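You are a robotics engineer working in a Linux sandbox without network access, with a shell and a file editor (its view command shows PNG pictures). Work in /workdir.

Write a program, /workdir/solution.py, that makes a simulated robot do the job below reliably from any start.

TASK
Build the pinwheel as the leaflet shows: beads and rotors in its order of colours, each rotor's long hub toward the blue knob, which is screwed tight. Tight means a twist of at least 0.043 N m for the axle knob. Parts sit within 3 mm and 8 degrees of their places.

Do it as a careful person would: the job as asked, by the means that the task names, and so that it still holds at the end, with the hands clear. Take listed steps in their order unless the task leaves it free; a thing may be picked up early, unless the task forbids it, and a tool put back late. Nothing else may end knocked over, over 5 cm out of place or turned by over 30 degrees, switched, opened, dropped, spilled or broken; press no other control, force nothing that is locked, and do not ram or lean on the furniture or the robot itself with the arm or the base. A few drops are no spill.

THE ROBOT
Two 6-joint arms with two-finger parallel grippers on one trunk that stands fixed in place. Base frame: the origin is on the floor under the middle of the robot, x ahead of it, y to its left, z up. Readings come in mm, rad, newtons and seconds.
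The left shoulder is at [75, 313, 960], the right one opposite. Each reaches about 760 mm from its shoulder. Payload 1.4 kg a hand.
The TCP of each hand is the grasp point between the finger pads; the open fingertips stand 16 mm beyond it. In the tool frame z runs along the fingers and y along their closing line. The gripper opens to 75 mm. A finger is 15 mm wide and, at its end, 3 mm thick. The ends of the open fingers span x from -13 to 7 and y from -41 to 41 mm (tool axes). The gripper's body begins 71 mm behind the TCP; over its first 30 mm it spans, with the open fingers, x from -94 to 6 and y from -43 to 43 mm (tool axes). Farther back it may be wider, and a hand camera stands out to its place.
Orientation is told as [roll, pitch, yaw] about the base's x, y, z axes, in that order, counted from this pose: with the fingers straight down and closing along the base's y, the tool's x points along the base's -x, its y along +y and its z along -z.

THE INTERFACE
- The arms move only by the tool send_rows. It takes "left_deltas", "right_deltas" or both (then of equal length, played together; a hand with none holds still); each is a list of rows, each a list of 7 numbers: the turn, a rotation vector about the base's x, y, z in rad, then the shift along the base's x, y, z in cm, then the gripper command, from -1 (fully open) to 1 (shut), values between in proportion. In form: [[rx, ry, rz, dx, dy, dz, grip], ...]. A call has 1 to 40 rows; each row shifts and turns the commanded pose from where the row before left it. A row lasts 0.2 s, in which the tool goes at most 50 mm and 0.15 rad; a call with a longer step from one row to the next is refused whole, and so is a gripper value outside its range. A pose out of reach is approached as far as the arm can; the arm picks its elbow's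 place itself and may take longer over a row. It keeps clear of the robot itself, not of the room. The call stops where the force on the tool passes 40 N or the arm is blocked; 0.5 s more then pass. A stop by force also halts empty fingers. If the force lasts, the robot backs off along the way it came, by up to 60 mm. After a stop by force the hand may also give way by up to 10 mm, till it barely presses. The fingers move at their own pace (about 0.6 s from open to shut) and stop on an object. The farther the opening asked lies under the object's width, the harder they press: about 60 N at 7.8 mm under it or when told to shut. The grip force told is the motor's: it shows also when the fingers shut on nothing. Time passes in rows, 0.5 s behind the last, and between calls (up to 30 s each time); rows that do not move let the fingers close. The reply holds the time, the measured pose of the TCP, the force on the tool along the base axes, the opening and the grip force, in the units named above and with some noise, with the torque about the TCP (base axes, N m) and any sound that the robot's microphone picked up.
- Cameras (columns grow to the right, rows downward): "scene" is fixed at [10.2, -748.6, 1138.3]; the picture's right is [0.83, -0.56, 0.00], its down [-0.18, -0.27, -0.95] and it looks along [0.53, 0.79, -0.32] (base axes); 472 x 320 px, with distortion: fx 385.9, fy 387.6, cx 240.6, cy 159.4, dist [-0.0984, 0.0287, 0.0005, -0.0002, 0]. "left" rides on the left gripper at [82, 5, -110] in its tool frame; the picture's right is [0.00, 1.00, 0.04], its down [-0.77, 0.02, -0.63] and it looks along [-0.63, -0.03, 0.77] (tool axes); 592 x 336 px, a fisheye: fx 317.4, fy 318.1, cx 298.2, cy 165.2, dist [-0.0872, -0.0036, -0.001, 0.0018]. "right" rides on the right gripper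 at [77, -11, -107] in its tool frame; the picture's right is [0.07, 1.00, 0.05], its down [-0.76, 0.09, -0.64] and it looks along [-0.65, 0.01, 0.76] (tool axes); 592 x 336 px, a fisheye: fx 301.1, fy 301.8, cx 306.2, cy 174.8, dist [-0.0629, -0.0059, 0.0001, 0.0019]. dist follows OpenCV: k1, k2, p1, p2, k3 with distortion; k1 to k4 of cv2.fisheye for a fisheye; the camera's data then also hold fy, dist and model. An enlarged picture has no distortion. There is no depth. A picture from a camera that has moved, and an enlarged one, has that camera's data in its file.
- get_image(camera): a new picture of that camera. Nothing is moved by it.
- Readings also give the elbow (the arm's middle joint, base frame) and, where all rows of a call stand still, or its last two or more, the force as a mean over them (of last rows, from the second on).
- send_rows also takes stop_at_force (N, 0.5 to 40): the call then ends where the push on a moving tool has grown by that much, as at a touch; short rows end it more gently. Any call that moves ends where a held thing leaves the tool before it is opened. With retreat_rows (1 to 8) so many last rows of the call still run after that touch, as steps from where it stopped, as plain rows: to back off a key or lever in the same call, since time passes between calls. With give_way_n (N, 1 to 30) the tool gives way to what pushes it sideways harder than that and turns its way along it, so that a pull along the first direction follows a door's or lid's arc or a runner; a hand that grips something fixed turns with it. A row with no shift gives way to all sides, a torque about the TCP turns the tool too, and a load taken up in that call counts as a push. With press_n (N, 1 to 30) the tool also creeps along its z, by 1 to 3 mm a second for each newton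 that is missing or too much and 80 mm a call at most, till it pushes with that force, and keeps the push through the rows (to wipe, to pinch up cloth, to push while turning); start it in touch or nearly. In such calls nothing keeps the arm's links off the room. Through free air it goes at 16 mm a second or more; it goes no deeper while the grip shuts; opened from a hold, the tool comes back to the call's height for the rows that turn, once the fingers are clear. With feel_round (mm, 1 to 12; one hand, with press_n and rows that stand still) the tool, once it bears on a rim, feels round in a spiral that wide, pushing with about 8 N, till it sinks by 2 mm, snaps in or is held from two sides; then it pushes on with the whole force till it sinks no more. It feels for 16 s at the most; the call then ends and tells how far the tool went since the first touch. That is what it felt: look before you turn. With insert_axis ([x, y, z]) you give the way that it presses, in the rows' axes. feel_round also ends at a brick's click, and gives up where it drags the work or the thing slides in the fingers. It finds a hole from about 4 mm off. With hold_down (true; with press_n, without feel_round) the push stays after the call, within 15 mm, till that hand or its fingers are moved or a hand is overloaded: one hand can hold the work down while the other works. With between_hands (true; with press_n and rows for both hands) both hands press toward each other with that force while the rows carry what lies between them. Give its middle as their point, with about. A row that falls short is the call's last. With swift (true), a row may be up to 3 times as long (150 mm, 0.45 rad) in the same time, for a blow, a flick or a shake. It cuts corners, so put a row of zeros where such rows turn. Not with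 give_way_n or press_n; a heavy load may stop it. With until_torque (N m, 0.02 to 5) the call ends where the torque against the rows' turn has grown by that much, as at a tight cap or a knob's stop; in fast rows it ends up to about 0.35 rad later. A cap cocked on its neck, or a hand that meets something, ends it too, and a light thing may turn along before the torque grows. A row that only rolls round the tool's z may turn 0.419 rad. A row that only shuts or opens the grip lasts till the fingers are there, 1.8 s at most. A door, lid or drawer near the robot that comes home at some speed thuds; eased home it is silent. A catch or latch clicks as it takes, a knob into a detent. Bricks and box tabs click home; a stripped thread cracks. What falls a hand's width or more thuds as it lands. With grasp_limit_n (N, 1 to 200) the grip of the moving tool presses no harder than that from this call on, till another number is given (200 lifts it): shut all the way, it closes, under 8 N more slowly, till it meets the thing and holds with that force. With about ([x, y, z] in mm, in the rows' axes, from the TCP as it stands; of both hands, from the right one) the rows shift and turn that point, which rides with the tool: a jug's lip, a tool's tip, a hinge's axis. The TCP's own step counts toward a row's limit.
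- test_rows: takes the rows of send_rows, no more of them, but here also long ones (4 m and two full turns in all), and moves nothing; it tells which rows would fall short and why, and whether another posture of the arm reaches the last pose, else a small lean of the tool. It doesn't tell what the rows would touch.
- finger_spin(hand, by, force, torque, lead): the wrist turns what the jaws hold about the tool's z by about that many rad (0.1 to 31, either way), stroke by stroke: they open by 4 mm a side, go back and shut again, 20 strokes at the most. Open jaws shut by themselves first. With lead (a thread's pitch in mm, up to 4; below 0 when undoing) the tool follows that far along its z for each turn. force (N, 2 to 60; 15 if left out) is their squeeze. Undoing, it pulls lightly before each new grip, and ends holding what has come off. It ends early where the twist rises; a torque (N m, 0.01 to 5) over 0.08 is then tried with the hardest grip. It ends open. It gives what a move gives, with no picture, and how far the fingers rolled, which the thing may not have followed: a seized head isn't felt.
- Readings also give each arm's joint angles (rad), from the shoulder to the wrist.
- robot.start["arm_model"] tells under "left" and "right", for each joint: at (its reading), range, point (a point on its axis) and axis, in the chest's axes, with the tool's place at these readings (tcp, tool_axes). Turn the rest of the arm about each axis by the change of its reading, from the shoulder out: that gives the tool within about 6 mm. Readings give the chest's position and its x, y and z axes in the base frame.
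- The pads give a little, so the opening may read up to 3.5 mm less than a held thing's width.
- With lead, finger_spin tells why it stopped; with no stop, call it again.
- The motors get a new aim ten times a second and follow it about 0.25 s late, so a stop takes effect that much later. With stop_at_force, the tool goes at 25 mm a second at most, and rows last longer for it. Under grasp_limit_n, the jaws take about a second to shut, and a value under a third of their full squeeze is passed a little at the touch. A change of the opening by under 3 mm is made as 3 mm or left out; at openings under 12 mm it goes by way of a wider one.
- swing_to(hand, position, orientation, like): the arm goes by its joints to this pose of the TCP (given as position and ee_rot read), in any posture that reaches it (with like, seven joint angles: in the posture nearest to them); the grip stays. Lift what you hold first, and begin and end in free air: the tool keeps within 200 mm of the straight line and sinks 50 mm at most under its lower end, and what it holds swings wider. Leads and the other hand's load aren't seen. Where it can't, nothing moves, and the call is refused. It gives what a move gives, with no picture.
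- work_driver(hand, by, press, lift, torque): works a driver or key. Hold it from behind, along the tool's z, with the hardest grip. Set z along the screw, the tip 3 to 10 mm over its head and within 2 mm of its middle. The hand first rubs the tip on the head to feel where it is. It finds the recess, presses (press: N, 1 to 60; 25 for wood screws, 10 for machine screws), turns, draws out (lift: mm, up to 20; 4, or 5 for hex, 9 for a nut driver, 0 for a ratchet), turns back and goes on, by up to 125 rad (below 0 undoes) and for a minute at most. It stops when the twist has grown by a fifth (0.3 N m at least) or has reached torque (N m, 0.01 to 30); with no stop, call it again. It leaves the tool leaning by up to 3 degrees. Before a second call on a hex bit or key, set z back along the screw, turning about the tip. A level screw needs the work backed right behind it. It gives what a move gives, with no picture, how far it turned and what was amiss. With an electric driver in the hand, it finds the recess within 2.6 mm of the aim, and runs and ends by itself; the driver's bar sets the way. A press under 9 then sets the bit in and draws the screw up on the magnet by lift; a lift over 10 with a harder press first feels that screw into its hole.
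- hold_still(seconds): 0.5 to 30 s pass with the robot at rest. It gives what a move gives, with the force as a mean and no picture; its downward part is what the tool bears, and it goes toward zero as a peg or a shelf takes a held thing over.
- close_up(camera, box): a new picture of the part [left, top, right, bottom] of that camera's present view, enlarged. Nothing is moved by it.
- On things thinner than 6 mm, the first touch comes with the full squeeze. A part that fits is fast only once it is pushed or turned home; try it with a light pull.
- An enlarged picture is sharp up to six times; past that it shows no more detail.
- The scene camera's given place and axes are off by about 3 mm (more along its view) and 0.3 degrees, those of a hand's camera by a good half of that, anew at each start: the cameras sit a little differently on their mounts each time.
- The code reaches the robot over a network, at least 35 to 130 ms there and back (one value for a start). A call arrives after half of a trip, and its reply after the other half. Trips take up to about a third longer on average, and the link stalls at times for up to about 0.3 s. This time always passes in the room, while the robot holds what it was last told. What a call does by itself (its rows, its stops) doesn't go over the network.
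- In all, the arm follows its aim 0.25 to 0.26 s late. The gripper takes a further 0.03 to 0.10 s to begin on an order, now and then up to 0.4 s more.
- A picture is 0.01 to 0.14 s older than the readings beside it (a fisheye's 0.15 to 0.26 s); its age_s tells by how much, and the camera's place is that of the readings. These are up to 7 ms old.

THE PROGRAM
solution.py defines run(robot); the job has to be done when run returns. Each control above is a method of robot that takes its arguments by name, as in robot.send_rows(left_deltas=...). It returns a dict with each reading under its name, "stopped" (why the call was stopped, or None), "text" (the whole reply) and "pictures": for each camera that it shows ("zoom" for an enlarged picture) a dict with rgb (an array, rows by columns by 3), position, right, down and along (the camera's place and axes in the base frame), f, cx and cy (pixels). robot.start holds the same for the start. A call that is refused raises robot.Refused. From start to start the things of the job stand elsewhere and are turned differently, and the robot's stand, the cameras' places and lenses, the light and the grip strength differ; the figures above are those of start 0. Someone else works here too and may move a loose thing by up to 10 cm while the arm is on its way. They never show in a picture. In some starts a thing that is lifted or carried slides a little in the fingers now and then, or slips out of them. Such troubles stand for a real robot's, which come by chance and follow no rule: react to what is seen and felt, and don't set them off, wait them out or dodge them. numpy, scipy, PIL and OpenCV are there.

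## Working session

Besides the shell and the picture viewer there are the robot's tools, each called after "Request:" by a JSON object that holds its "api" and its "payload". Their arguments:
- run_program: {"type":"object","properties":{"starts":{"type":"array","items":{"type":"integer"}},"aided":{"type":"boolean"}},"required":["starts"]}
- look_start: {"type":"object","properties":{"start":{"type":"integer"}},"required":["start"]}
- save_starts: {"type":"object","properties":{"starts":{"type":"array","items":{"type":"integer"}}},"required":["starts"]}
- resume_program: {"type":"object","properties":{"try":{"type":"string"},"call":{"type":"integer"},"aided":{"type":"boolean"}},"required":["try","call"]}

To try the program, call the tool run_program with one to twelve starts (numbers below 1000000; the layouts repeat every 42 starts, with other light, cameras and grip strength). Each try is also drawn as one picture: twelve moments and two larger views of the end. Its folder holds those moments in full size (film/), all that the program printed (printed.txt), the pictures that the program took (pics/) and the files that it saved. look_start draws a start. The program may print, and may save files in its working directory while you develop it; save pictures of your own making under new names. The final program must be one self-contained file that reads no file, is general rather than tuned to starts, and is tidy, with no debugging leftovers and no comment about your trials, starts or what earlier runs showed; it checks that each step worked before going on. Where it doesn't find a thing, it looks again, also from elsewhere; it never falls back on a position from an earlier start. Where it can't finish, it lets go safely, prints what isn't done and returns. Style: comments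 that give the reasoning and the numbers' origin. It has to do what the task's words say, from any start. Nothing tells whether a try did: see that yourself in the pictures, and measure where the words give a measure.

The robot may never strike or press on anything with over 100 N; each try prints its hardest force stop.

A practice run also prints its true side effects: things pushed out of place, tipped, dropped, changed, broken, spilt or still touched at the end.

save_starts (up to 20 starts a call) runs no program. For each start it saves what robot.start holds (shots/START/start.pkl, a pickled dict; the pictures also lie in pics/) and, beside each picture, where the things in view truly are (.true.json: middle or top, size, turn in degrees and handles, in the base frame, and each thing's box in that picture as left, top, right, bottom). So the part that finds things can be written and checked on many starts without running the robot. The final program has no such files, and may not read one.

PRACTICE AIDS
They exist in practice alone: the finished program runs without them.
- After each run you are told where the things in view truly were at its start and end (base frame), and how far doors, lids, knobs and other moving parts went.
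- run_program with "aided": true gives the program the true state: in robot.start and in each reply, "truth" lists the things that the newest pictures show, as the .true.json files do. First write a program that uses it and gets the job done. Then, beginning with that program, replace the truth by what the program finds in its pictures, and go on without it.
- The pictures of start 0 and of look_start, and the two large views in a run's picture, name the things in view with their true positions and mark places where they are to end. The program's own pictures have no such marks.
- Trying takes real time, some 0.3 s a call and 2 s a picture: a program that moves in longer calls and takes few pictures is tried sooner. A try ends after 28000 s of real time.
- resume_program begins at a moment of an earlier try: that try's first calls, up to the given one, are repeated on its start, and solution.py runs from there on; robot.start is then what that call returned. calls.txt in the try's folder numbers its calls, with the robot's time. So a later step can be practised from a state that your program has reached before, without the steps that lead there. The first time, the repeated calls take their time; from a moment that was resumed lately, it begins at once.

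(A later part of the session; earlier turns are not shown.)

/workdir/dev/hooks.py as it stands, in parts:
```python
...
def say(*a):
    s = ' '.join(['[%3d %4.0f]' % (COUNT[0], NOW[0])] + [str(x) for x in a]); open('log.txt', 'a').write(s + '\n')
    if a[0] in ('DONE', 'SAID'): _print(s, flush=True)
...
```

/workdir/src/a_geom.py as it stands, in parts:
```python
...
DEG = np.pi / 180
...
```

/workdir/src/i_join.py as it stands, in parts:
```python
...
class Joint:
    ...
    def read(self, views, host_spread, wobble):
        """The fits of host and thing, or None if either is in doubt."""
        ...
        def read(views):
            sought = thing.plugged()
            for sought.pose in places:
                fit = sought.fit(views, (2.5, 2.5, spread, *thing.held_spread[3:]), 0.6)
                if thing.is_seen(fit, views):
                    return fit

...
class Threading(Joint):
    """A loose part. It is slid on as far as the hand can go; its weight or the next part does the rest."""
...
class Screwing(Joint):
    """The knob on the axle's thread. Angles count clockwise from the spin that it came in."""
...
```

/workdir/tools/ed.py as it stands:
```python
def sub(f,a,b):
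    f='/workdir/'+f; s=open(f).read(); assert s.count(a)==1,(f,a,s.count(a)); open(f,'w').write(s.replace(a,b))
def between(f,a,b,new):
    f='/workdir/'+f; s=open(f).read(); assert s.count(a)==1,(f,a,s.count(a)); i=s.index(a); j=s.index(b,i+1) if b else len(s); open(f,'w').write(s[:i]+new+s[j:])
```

```bash
cd /workdir && ls && ls src dev tools && wc -l src/*.py && cat dev/full.py && cat tools/seq.py && cat tools/build.py
```

```text
dev
pics
runs
shots
solution.py
src
start0
survey.pkl
tools
v
dev:
aid.py
e0.py
e1.py
e2.py
e3.py
e4.py
e5.py
e6.py
e7.py
e8.py
e9.py
full.py
hooks.py
j1.py
j2.py
knob2.py
p1.py
p2.py
rep.py
s1.py

src:
a_geom.py
b_view.py
c_fit.py
d_things.py
e_arm.py
f_room.py
g_calibrate.py
h_handle.py
i_join.py
j_survey.py
k_build.py

tools:
build.py
cal1.py
cal2.py
cal3.py
cal4.py
cal5.py
cam.py
dbg.py
dry.py
dryall.sh
ed.py
glance.py
kin.py
lib.py
mont.py
pick.sh
plot.py
rank.py
raw.py
sel.py
seq.py
stat.py
truth.py
views.py
   174 src/a_geom.py
   114 src/b_view.py
   126 src/c_fit.py
   407 src/d_things.py
   277 src/e_arm.py
   177 src/f_room.py
   158 src/g_calibrate.py
   148 src/h_handle.py
   366 src/i_join.py
   144 src/j_survey.py
   122 src/k_build.py
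  2213 total
def tr(*names): return [(t['name'][-5:], t['centre'], t['yaw'], t['tilt']) for t in TRUTH.get('now', []) if any(n in t['name'] for n in names) and t['centre'][2] > 0]
_pick = pick
def pick(*a):
    r = _pick(*a); arm = r[0]; g = arm.grasp.inv(); say('picked', arm.held, arm.side, g.p, g.z, 'w', arm.width, round(arm.held.width, 1), 'cost %.1f' % a[2].to(a[3])); return r
_gl = Joint.glance
def gl(s): r = _gl(s); say('  glance', r, 'believed', s.goal.inv()(s.thing.pose.p)); return r
Joint.glance = gl
_mn = Joint.mouth_now
def mn(s): r = _mn(s); say('  deep', (r @ s.spin).inv()(s.thing.pose.p), 'believed', s.goal.inv()(s.thing.pose.p)); return r
Joint.mouth_now = mn
_da = Screwing.drawn_along
def da(s, b): r = _da(s, b); say('  drawn', r); return r
Screwing.drawn_along = da
_me = Joint.measure
def me(s):
    h, g = s.host.mouth(), s.arm.grasp; _me(s); say('  measured host', dd(h, s.host.mouth()), 'grasp', dd(g, s.arm.grasp))
Joint.measure = me
_in = Joint.inspect
def ins(s, depth, within): r = _in(s, depth, within); say('  inspected', s.thing, r, s.goal.inv()(s.thing.pose.p), 'want %.1f' % depth); return r
Joint.inspect = ins
_cr = Arm.creep
def cr(s, *a):
    if len(a[1]) > 30: say('     stir')
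    return _cr(s, *a)
Arm.creep = cr
_le = Arm.lean; PUSH = []
def le(s, tool, point, force):
    r = _le(s, tool, point, force); PUSH.append('%d:%.1f' % (round(norm(force)), s.pose(point)[2] % 100))
    if not norm(force): say('  push', ' '.join(PUSH)); PUSH.clear()
    return r
Arm.lean = le
_tu = Screwing.turn
def tu(s, a, b, d, *k, **o):
    r = _tu(s, a, b, d, *k, **o)
    if o and (r or s.twist > 0.05) or k[0] == 0.3: say('  stroke %d %d d %.1f M %d w %.1f' % (a / DEG, s.angle / DEG, d, 1000 * s.arm.moment @ s.goal.z, s.arm.width))
    return r
Screwing.turn = tu
_fp = find_part
def find_part(room, arm, thing, flat):
    n = COUNT[0]; r = _fp(room, arm, thing, flat)
    if not r or COUNT[0] - n > 5: say('find', thing, r, COUNT[0] - n, thing.pose.p)
    return r
FIRST, LAST = 0, 11
_survey, _mount, _steps, _run, _build = survey, mount, steps, run, build; ST = []
def survey(room): DRAW[0] = True; say('calibrated %.4f' % Thing.scale); _survey(room)
def steps(room):
    ST[:] = _steps(room); say([s[0].colour for s in ST]); return ST[:LAST]
def mount(room, *a): checkpoint('s%d' % (len(room.built) - 1), (room, list(ST))); _mount(room, *a)
_fa = find_again
def find_again(room, thing): was = thing.pose; _fa(room, thing); say('found again', thing, pp(thing.pose), 'was', pp(was))
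def build(room):
    ROOM.append(room)
    try:
        if not BLOB: return _build(room)
        old, ST[:] = restore(room.left.robot, BLOB); room.__dict__.update(old.__dict__); DRAW[0] = True
        for thing, host, depth in ST[len(room.built) - 1:LAST]: mount(room, thing, host, depth); room.built.append(thing)
    except Exception: say(traceback.format_exc()); raise
ROOM = []
def run(robot):
    robot = Spy(robot); DRAW[0] = False
    if BLOB: Room.__init__ = lambda s, r: setattr(s, 'left', type('A', (), dict(robot=r)))
    try: _run(robot)
    except Exception: print_exc()
    say('real %d s, cpu %d s' % (time.time() - T0, time.process_time())); dump(ROOM[0])
import sys,re,glob
kinds=sys.argv[1].split(',')
for d in sorted(sum([glob.glob(f'/workdir/runs/{a}*') for a in sys.argv[2:]],[])):
    try: t=open(d+'/log.txt').read()
    except: continue
    for part in t.split('CHECKPOINT')[1:]:
        p=re.findall(r'picked \w+ (\w+) (\w)',part)
        if not p or p[-1][0][:2] not in kinds: continue
        o=[]
        for l in part.split('\n'):
            m=re.search(r'(glance|deep) (None|\[[^\]]*\])',l)
            if m:
                if m[2]=='None': o.append('N')
                else: v=[float(x) for x in m[2][1:-1].split()]; o.append('%s%.0f/%.0f'%(m[1][0],-v[2],(v[0]**2+v[1]**2)**.5) if m[1]=='glance' else 'D%.0f'%-v[2])
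            elif 'measured' in l: o.append('|')
            elif 'stir' in l: o.append('s')
            elif 'rock' in l: o.append('R')
            elif 'drawn' in l: o.append('dr'+l.split()[-1])
            elif 'push' in l: o.append('P%d'%l.count(':'))
        print(d.split('/')[-1].replace('_start',':'),p[-1][0][:2],' '.join(o))
"""build.py [dev files... | checkpoint.bin]: solution.py = src/*.py + dev files"""
import sys,glob,base64
s=''.join(open(f).read() for f in sorted(glob.glob('/workdir/src/*.py')))
for d in sys.argv[1:]:
    if d.endswith('.bin'): s+='\nBLOB = base64.b64decode(%r)\n'%base64.b64encode(open(d,'rb').read())
    elif '=' in d: s+='\n'+d+'\n'
    else: s+='\n\n'+open(f'/workdir/dev/{d}.py').read()
compile(s,'solution.py','exec'); open('/workdir/solution.py','w').write(s); print(s.count('\n'),'lines')
```

```bash
cd /workdir && cat src/i_join.py
```

```text
# ---------------------------------------------------------------- joining two parts
# The arm alone gets a part to within 2 to 5 mm of its place. So the other hand's camera looks
# at the part and its host from two sides, and the part's grasp is corrected by what it sees.

def sightlines(room, eye, face, sights, without):
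    """Joints, ways and distances from which the camera sees a face. sights are the least and the
    greatest sine of its angle over the face."""
    n = 6000
    ways = turned(face.R, direction(RANDOM.uniform(-np.pi, np.pi, n), np.arcsin(RANDOM.uniform(*sights, n))))
    far = 150 + 320 * RANDOM.uniform(size=n) ** 2
    q, i = room.viewpoints(eye, face(np.vstack([corners((-6, -6, 0.5), (6, 6, 10)), -4 * Z])), ways, far, without)
    return q, ways[i], far[i]


def from_two_sides(room, eye, face, sights, focus, without, shoot, read):
    """Takes the camera round a face, until read makes sense of what shoot got at two places well
    apart. The newest pictures come first."""
    q, ways, far = sightlines(room, eye, face, sights, without)
    clear = room.gauge(eye)(q) > 25
    q, ways, far = q[clear], ways[clear], far[clear]
    # Best are near views that take in all of the focus, with the table as a plain background,
    # but not from so high that its top glares.
    camera, other = eye.tool(q) @ eye.mount, room.other(eye)
    seen = eye.sees(camera.inv()(focus), 0) & ~Solids(other.screens(other.pose)).hide(camera.p[:, None], focus)
    cost = far / 200 - 5 * seen.mean(1) - np.minimum(ways[:, 2], 0.3) + 3 * np.maximum(ways[:, 2] - 0.7, 0)
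    visits = []
    for _ in range(min(5, len(q))):
        partners = [way for way, _ in visits] or ways
        order = np.argsort(cost + 1 / (norm(np.cross(ways[:, None], partners)).max(1) + 0.01) + 0.3 * norm(q - eye.q))
        went = room.go_to_first(eye, q[order])
        way = ways[order[went or 0]]
        cost += 2 * (angle_between(ways, way) < 0.25)
        if went is not None:
            views = shoot()
            for other_way, other_views in visits:
                result = norm(np.cross(way, other_way)) > 0.4 and read(views + other_views)
                if result:
                    return result
            visits.append((way, views))


class Joint:
    """A held thing on its way onto or into a host. Depths count from the host's mouth."""

    def __init__(self, room, arm, host, spin):
        self.room, self.arm, self.eye = room, arm, room.other(arm)
        self.thing, self.host, self.spin = arm.held, host, spin
        self.sway = np.multiply(host.standing_spread, [2, 1, 0.3, 1, 1, 1])     # the host's spread when it is touched
        self.squint = np.zeros(3)   # how far the watching camera is off, where it stands now

    goal = property(lambda self: self.host.mouth() @ self.spin)
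    depth = property(lambda self: -self.goal.inv()(self.thing.pose.p)[2])
    up = property(lambda self: Z - self.goal.z[2] * self.goal.z)    # across the axis, so none on an upright one

    def tool(self, depth, turn=0 * Z):
        return self.goal @ Pose(rot(turn), -np.multiply.outer(depth, Z)) @ self.arm.grasp.inv()

    def last_free(self, tools, width, leeway=0.03):
        """Up to which of these poses the arm can follow, with the fingers that far apart."""
        q, clearance = self.arm.joints(tools[1:]), self.room.gauge(self.arm, [self.thing], width)
        return np.cumprod((clearance(q) > 0) & (self.arm.leeway(q) > leeway), 0).sum(0)

    def pictures(self):
        """Close-ups of the mouth and of the whole host."""
        frames = self.goal(drum(18, -35, 35)), self.host.focus()
        return [self.room.picture(self.eye, frame, [self.thing, self.host]) for frame in frames]

    def read(self, views, host_spread, wobble):
        """The fits of host and thing, or None if either is in doubt."""
        host = self.host.fit([view.amended(self.thing) for view in views], host_spread, wobble)
        close = [view.amended(self.host, -shift) for view, shift in zip(views, host.shifts)][::2]
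        thing = self.thing.fit(close, self.thing.held_spread, wobble / 3)
        if len(close) > 1 and min(thing.shares) < 0.8:  # it may have slid or swivelled between the pads
            slid = self.thing.fit(close, (5, 2, 5, 0.02, 0.12, 0.02), wobble / 3, self.arm.grasp.inv() @ Pose(p=8 * Z))
            thing = slid if slid.score > 1.1 * thing.score else thing
        if host.share > 0.5 and min(thing.shares) > 0.55:
            return host, thing

    def study(self, host_spread):
        fingertips = self.goal.inv()(self.arm.pose(FINGER[:2]))[:, 2].min()
        face = self.goal.shifted(min(fingertips - 11, 0) * self.goal.z)     # or they would block every view
        focus = np.vstack([self.host.focus(), self.goal(drum(7, -22, -12)), self.thing.pose(drum(5, 3, 9))])
        fits = from_two_sides(self.room, self.eye, face, self.thing.sights, focus, [self.thing, self.host],
                              self.pictures, lambda views: self.read(views, host_spread, 0.6))
        self.squint = fits[0].shifts[0] if fits else np.zeros(3)
        return fits

    def measure(self):
        """A large correction moves the wrist, with errors of its own, and so calls for another look."""
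        for _ in range(3):
            fits = self.study(self.host.standing_spread)
            if not fits:
                raise Trouble(f"the {self.thing} isn't seen at the {self.host}")
            step = self.thing.pose.step_to(fits[1].pose)
            self.room.move_built(self.host, fits[0].pose)
            self.thing.pose = fits[1].pose
            self.arm.grasp = self.arm.pose.inv() @ self.thing.pose
            if self.arm.leeway(self.arm.joints(self.tool(np.array([-10, 15])))).min() < 0:
                raise Trouble(f"the {self.thing} has turned too far in the fingers")
            if norm(step[:3]) < 7 and norm(step[3:]) < 4 * DEG:
                return
            self.stand_off()

    def glance(self):
        """Where the thing is against the mouth, which it may be pushing aside. One view mostly does."""
        views = [view.amended(None, -self.squint) for view in self.pictures()]
        fits = self.read(views, self.sway, 0) or self.study(self.sway)
        if fits:
            return (self.host.mouth(fits[0].pose) @ self.spin).inv()(fits[1].pose.p)

    def mouth_now(self):
        views = [view.amended(self.thing, -self.squint) for view in self.pictures()]
        return self.host.mouth(self.host.fit(views, self.sway).pose)

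    def is_on(self, depth):
        """A part that rides on the rim is off the middle, and only seems a little deep. One that is
        well on may be hidden, but then the arm's readings tell its place well enough."""
        at = self.glance() if depth < 5 else self.mouth_now().inv()(self.thing.pose.p)
        return at is not None and norm(at[:2]) < 8 and -at[2] > max(depth, 0.3 + 0.5 * norm(at[:2]))

    def stand_off(self):
        self.arm.slide(self.tool(-9), 0.08, False)  # slowly, so that a tilted host doesn't fall back with a jolt
        self.arm.settle(self.tool(-9), self.arm.grasp.p, 2.5)

    def run_up(self, bite):
        """Each move ends about 0.7 mm off at random. Steps that all go the same way share the same
        friction, so their misses can be averaged. On the level axle, a touch tips the pinwheel up
        and folds the wrist down; a part that comes a little high is helped on by that."""
        arm, point, axis = self.arm, self.arm.grasp.p, self.goal.z
        marks = self.goal.p - np.outer([-15, -10, -7, -4.5, -2, bite], axis) + 0.8 * self.up
        arm.settle(self.tool(-7), point, 5)
        arm.nudge(point, marks[0])
        arm.nudge(point, marks[1])
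        for here, there, share in zip(marks[1:], marks[2:], (0.5, 0.4, 0.3, 0.25)):
            step = there - here + share * (here - self.thing.pose.p)
            arm.creep(point, np.linspace(0, step, int(norm(step) / 1.5) + 2)[1:])

    def stir(self, point, radii):
        """Takes a point of the tool round the axis, in circles that pass through these radii."""
        turns = np.arange(1, 8 * len(radii) + 9) / 8
        circles = direction(2 * np.pi * turns) * np.interp(turns, range(len(radii) + 2), [0, *radii, 0])[:, None]
        self.arm.creep(point, turned(self.goal.R, circles))

    def coax(self, depth):
        """Whether the thing is that deep, if need be after stirring it off a rim or shoulder. The
        host goes along for the first 3 mm or so."""
        if self.is_on(depth):
            return True
        self.stir(self.arm.grasp.p, (2.7, 4.1, 5.5))
        return self.is_on(depth)

    def enter(self, least, go_on):
        """Just in, which does no harm if it misses; then go_on takes it so deep that there is no doubt."""
        for _ in range(10):
            self.measure()
            self.run_up(3.5)
            if self.coax(least) and go_on():
                return
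            self.stand_off()
        raise Trouble(f"the {self.thing} doesn't go onto the {self.host}")

    def inspect(self, depth, spread):
        """How deep the thing really sits, now that it is free of the fingers."""
        room, thing = self.room, self.thing
        places = [self.goal.shifted((short - depth) * self.goal.z) for short in (0, 2.5 * spread)]
        focus = np.vstack([place(thing.pose.inv()(thing.focus())) for place in places])
        thing.pose = places[0]
        top = thing.pose @ Pose(p=thing.height * thing.scale * Z)

        def read(views):
            sought = thing.plugged()
            for sought.pose in places:
                fit = sought.fit(views, (2.5, 2.5, spread, *thing.held_spread[3:]), 0.6)
                if thing.is_seen(fit, views):
                    return fit

        for eye in self.arm, self.eye:
            room.make_way(eye)
            fit = from_two_sides(room, eye, top, (0.25, 0.85), focus, [thing, self.host],
                                 lambda: [room.picture(eye, focus, [thing], 15)], read)
            if fit:
                thing.pose = fit.pose
                return self.depth
        raise Lost(f"the {thing} isn't seen on the {self.host}")

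    def complete(self, depth):
        """Tells whether the thing got that deep."""
        try:
            self.room.go(self.arm, self.arm.joints(self.tool(-25)))
            self.stand_off()
            self.put_on(depth)
        except Trouble:
            at = self.goal.inv()(self.thing.pose.p)
            if norm(at[:2]) > 10 or at[2] > 0:  # otherwise it is on its host, and safest left there
                raise
        return self.leave(depth)


class Threading(Joint):
    """A loose part. It is slid on as far as the hand can go; its weight or the next part does the rest."""
    WELL_ON, PAST_STEP = 18, 13.5   # the axle's thread ends 10.5 mm deep, in a step of 0.5 mm

    def rock(self):
        """Tilts the thing to every side in turn: 3 degrees lift its bore's edge over the step, and
        8 would jam it. Stirring would only take the loosely standing pinwheel along."""
        sides = direction(np.arange(9) * 45 * DEG)
        tools = self.tool(self.WELL_ON, np.multiply.outer(np.linspace(0, 6 * DEG, 5), sides))
        q = self.arm.joints(tools)
        self.arm.follow([*q[self.last_free(tools, self.thing.width), range(len(sides))], q[0, 0]], 0.3, False)

    def go_on(self):
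        self.arm.slide(self.tool(self.WELL_ON), 0.1, False)
        if self.is_on(self.PAST_STEP):
            return True
        self.rock()
        return self.is_on(self.PAST_STEP)

    def put_on(self, depth):
        self.enter(1.2, self.go_on)
        self.room.make_way(self.arm)
        # The axle gives way upward only, and least near the block, where a short part would bind.
        tools = self.tool(np.linspace(self.depth, min(depth, 7 * self.thing.height), 40)).shifted(self.up)
        self.arm.slide(tools[self.last_free(tools, self.thing.width + 2 * MARGIN)], 0.2, False)

    def leave(self, depth):
        """A bead has to drop home. A part on the axle only has to leave room for the next to get on."""
        drops, left_at = self.goal.z[2] > 0.9, self.depth
        let_go(self.arm, self.thing, (20 + left_at) * self.goal.z)
        seen = self.inspect(depth if drops else left_at, 5)
        self.host.bare = max(seen / Thing.scale - self.thing.height, 11)
        self.thing.pose = self.goal.shifted(-depth * self.goal.z)
        return seen > (depth - 5 if drops else self.thing.height + 4)


class Seating(Joint):
    """A close-fitting square part. From 8 mm on it stands by itself, and mostly drops home when let go."""

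    def push(self, depth, most):
        """Pushes a newton harder whenever the thing hardly moves, until it stands still at that
        depth. A square part wedges when the hand is a hair to one side; wiggling frees it."""
        arm, force, stalls = self.arm, 2, 0
        while stalls < 3 and force <= most:
            was = self.depth
            if arm.lean(self.tool(min(was + 1, depth)), arm.grasp.p, -force * self.goal.z):
                break
            if self.depth < min(was + 1.5, depth - 2) and force > 3:
                self.stir(8 * Z, (2.5, 2.5))
            if self.depth < was + 1.5:
                force, stalls = force + 1, stalls + (self.depth > depth - 2)
        arm.lean(self.tool(min(self.depth, depth)), arm.grasp.p, 0 * Z)

    def put_on(self, depth):
        def go_on():
            self.room.make_way(self.arm)
            self.push(depth, 8)
            return self.depth > 8

        self.enter(0.6, go_on)

    def leave(self, depth):
        arm, thing = self.arm, self.thing
        for most in 8, 12, 16, None:
            let_go(arm, thing, -35 * arm.pose.z)
            home = self.inspect(depth, 2.5) > depth - 2.5
            if home or not most:
                return home
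            self.room.make_way(arm)
            seize(self.room, arm, thing, arm.grasp.inv(), -35 * (thing.pose @ arm.grasp.inv()).z)
            self.push(depth, most)


class Screwing(Joint):
    """The knob on the axle's thread. Angles count clockwise from the spin that it came in."""
    PITCH, CATCH = 1.0, 3.5     # the thread's pitch, and the depth at which it begins
    TURNS = 4, 12   # it has 4.6 turns, and takes more as the pads slip
    # The twist asked for is 0.043 N m, and readings scatter by 0.015. With this grip the pads slip
    # at about 0.15 N m, a third of what would tip the pinwheel over.
    TWIST, SQUEEZE = 0.06, 10
    TRIAL = 12 * DEG    # enough to take up the give of wrist and pinwheel
    tight = False

    twist = property(lambda self: self.arm.moment @ self.goal.z)
    angle = property(lambda self: -heading((self.goal.inv() @ self.thing.pose).x))

    def arc(self):
        """How far the hand can turn to either side."""
        angles = np.outer(np.arange(0, 120, 5) * DEG, [-1, 1])
        tools = self.tool(np.array([[-7], [self.CATCH]]), -np.multiply.outer(angles[:, None], Z))
        return angles[self.last_free(tools, self.thing.width + 2 * MARGIN + 3, 0.06).min(0), [0, 1]]

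    def turn(self, start, end, depth, pace, free=False, **options):
        tools = self.tool(depth, -np.outer(np.linspace(start, end, 12), Z))
        return self.arm.follow(self.arm.joints(tools), pace, free, **options)

    def drawn_along(self, before):
        """How far the last spacer and hub have come toward the knob since that picture."""
        after, axis = self.pictures()[0], self.goal.z
        plane = np.array([axis, unit(np.cross(axis, self.goal.p - after.pose.p))])
        patch = self.goal.p + np.mgrid[-28:-7, -9:10].reshape(2, -1).T @ plane
        shifts = np.mgrid[-8:16:0.5, -6:6.5:0.5].reshape(2, -1).T
        moved = patch + (shifts @ plane)[:, None]
        shown = self.eye.sees(before.pose.inv()(patch), 0) & self.eye.sees(after.pose.inv()(moved), 0)
        change = colour_axes(after.sample(after.project(moved))) - colour_axes(before.sample(before.project(patch)))
        return shifts[(((norm(change[..., 1:]) * shown).sum(1) + 5) / (shown.sum(1) + 5)).argmin(), 0]

    def engage(self):
        """Sets the knob on with a turn, and tries it with a light pull. That has to draw the axle
        along by more than the 5.5 mm of play that the stick has. Gives the angle that it is left at."""
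        for _ in range(10):
            self.measure()
            before = self.pictures()[0]
            self.run_up(self.CATCH)
            self.coax(1.2)
            back, on = np.clip(self.arc(), *Knob.stroke)
            self.turn(0, on, self.CATCH, 0.4)
            self.turn(on, on, -7, 0.06)
            if self.drawn_along(before) > 6.5:
                self.turn(on, on, self.CATCH, 0.06)
                return on
            # Undone by more than it was turned on, in case it has caught after all.
            for start, end, depth, pace in (on, on, 0, 0.06), (on, back, 0, 0.4), (back, back, -12, 0.06), (back, 0, -12, 0.6):
                self.turn(start, end, depth, pace)
            self.stand_off()
        raise Trouble("the knob doesn't catch the thread")

    def release(self):
        self.arm.grip(self.thing.width + 2 * MARGIN + 3)
        self.arm.grasp = Pose(self.arm.grasp.R, (-3, 0, 5) - 7 * self.arm.grasp.z)  # in the middle of the pads from now on

    def resistance(self, angle, depth):
        """The twist that the knob withstands: the reading after a little more turning, less that
        after the same move with open fingers, which is the wrist's own friction."""
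        self.turn(angle, angle + self.TRIAL, depth, 0.3)
        gripping = self.twist
        self.release()
        self.turn(angle + self.TRIAL, angle, depth, 0.6)
        self.turn(angle, angle + self.TRIAL, depth, 0.3)
        return gripping - self.twist

    def put_on(self, seat):
        """Stroke by stroke, until the knob has withstood the twist twice running."""
        angle, turns, withstood = self.engage(), 0.0, 0
        self.room.make_way(self.arm)
        start, end = self.arc() - (0, self.TRIAL)
        self.release()
        for _ in range(int(self.TURNS[1] * 2 * np.pi / max(end - start, self.TRIAL))):
            depth = min(self.CATCH + self.PITCH * turns, seat)
            self.turn(angle, start, depth, 1.0, True)
            self.arm.grip(0, grasp_limit_n=self.SQUEEZE)
            stopped = self.turn(start, start + self.TRIAL if withstood else end, depth, 0.9, until_torque=self.TWIST + 0.01)
            angle = np.clip(self.angle, start, end)
            turns += (angle - start) / (2 * np.pi)
            if stopped or turns > self.TURNS[0]:
                withstood = withstood + 1 if self.resistance(angle, depth) > self.TWIST else 0
            else:
                withstood = 0
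                self.release()
            self.tight = withstood == 2
            if self.tight:
                break

    def leave(self, seat):
        let_go(self.arm, self.thing, 25 * self.goal.z)
        return self.inspect(seat, 5) > seat - 6 and self.tight  # the pull leaves the stick leaning by up to its play
```

```bash
cd /workdir && cat > /tmp/e6.py <<'EOF'
exec(open('/workdir/tools/ed.py').read())
sub('dev/full.py', "_tu = Screwing.turn", """_ro = Threading.rock
def ro(s): say('     rock'); _ro(s)
Threading.rock = ro
_re = Screwing.resistance
def re_(s, a, d): r = _re(s, a, d); say('  resistance %d at %d d %.1f' % (1000 * r, a / DEG, d)); return r
Screwing.resistance = re_
_tu = Screwing.turn""")
sub('tools/seq.py', "            elif 'push' in l", "            elif 'resistance' in l: o.append('r'+l.split('resistance')[1].split()[0])\n            elif 'push' in l")
EOF
python /tmp/e6.py && grep -n "moment" tools/dry.py && python tools/build.py hooks full && cat dev/hooks.py
```

```text
35:    self.moment=-0.2*self.pose.z
2366 lines
# ================= dev hooks (not in the final program)
import pickle, time, traceback
np.set_printoptions(precision=1, suppress=True, linewidth=220)
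T0 = time.time(); COUNT = [0]; NOW = [0.0]; VERB = [False]; SAVED = []; TRUTH = {}; DRAW = [True]
def say(*a):
    s = ' '.join(['[%3d %4.0f]' % (COUNT[0], NOW[0])] + [str(x) for x in a]); open('log.txt', 'a').write(s + '\n')
    if a[0] in ('DONE', 'SAID'): _print(s, flush=True)
_print = print
def print(*a, **k): say('SAID', *a)
def print_exc():
    t = traceback.format_exc(); say(t); say('SAID', t.strip().split('\n')[-1])
class Spy:
    def __init__(s, r): s.r = r; s.start = r.start; s.Refused = r.Refused; s.note(r.start)
    def note(s, r):
        NOW[0] = r.get('time_s', NOW[0]); s.last = r
        if 'truth' in r: TRUTH['now'] = r['truth']; TRUTH.setdefault('start', r['truth'])
    def __getattr__(s, n):
        def f(**k):
            r = getattr(s.r, n)(**k); COUNT[0] += 1; s.note(r)
            if r.get('stopped'): say('STOPPED', r['stopped'][:75])
            for l in r['text'].split('\n'):
                if l and n == 'send_rows' and not l.startswith(('time_s', 'left_', 'right_', 'chest', 'left joints', 'right joints', 'stopped in', 'stops so far')): say('TEXT', l[:150])
            return r
        return f
def overlay(view, fit=None, i=0, txt=''):
    im = view.rgb.astype(np.float32); im = np.clip(im * np.clip(230 / np.percentile(im, 98), 1, 2.5), 0, 255).astype(np.uint8).copy()
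    for fit in (fit if isinstance(fit, list) else [fit] if fit else []):
        p = fit.probes[i]; on = fit.on_edge[i] if hasattr(fit, 'on_edge') else np.zeros(len(p.u), bool)
        for u, o in zip(p.u, on):
            cv2.polylines(im, [np.rint(u[1:4] * 16).astype(np.int32)], False, (0, 255, 255) if o else (255, 0, 255), 1, cv2.LINE_AA, 4)
        txt += ' %.2f' % fit.shares[i]
    cv2.putText(im, txt, (4, 22), 0, 0.75, (255, 255, 255), 5); cv2.putText(im, txt, (4, 22), 0, 0.75, (200, 0, 0), 2)
    return im
def show(name, im): cv2.imwrite(name + '.jpg', im[..., ::-1], [cv2.IMWRITE_JPEG_QUALITY, 90])
_picture = Arm.picture
def picture(self, *a, **k):
    v = _picture(self, *a, **k); v.n = COUNT[0]; v.truth = TRUTH.get('now'); v.width = self.width; v.fits = {}; w = copy.copy(v); w.rgb = w.image = None; SAVED.append(w); return v
Arm.picture = picture
_fit = Thing.fit
def fit_(self, views, *a, **k):
    f = _fit(self, views, *a, **k)
    if VERB[0]: say('    fit', self, [v.n for v in views], f.x[:3], f.x[3:6] / DEG, (np.array(f.shares) * 100).round().astype(int))
    if DRAW[0]:
        for i, v in enumerate(views):
            show('f%04d_%s' % (v.n, type(self).__name__), overlay(v, f, i, '%d %s' % (v.n, self)))
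            v.__dict__.setdefault('fits', {})[str(self)] = (f.pose.R, f.pose.p, f.share)
    return f
Thing.fit = fit_
def dump(room, extra=None):
    out = []
    for v in SAVED:
        out.append(dict(n=v.n, side=v.arm.side, R=v.pose.R, p=v.pose.p, screens=v.screens, truth=v.truth, read=v.read, slack=v.slack,
                        width=v.width, fits=getattr(v, 'fits', {}), tag=getattr(v, 'tag', '')))
    pickle.dump(dict(views=out, scale=Thing.scale, table=room.table, things=[(str(t), t.pose.R, t.pose.p) for t in room.things],
                     arms={a.side: (a.base.R, a.base.p, a.mount.R, a.mount.p, a.offset) for a in room.arms}, extra=extra, wrench=WRENCH), open('log.pkl', 'wb'))
def pp(pose): return '%s z%s' % (pose.p, (pose.z * 100).round())
def dd(a, b): d = a.step_to(b); return '%s %s' % (d[:3], d[3:] / DEG)

import io, base64, zlib
class _P(pickle.Pickler):
    def persistent_id(s, o):
        if isinstance(o, type) and globals().get(o.__name__) is o and o.__module__ == Pose.__module__: return o.__name__
        if isinstance(o, Spy): return 'robot'
        if isinstance(o, np.ndarray) and o.size > 100000: return 'big'
def checkpoint(name, state):
    b = io.BytesIO(); _P(b).dump((state, Thing.scale, COUNT[0], TRUTH)); open('cp_%s.bin' % name, 'wb').write(zlib.compress(b.getvalue())); say('CHECKPOINT', name)
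def restore(robot, blob):
    class U(pickle.Unpickler):
        def persistent_load(s, n): return robot if n == 'robot' else None if n == 'big' else globals()[n]
    state, Thing.scale, COUNT[0], t = U(io.BytesIO(zlib.decompress(blob))).load(); TRUTH.update(t); return state
BLOB = None
WRENCH = []
_send = Arm.send
def send(self, aims, **o):
    r = _send(self, aims, **o); l = self.robot.last
    WRENCH.append((COUNT[0], self.side, bool(r), self.aim.copy(), self.read.copy(), np.r_[l[self.side + '_wrist_force'], l[self.side + '_moment']])); return r
Arm.send = send
def torques(read, w):
    P = links(read + 1e-4 * np.eye(7, 6, -1))[3]; J = P[0].step_to(P[1:]) / 1e-4 * [1e-3, 1e-3, 1e-3, 1, 1, 1]; return J @ w
```

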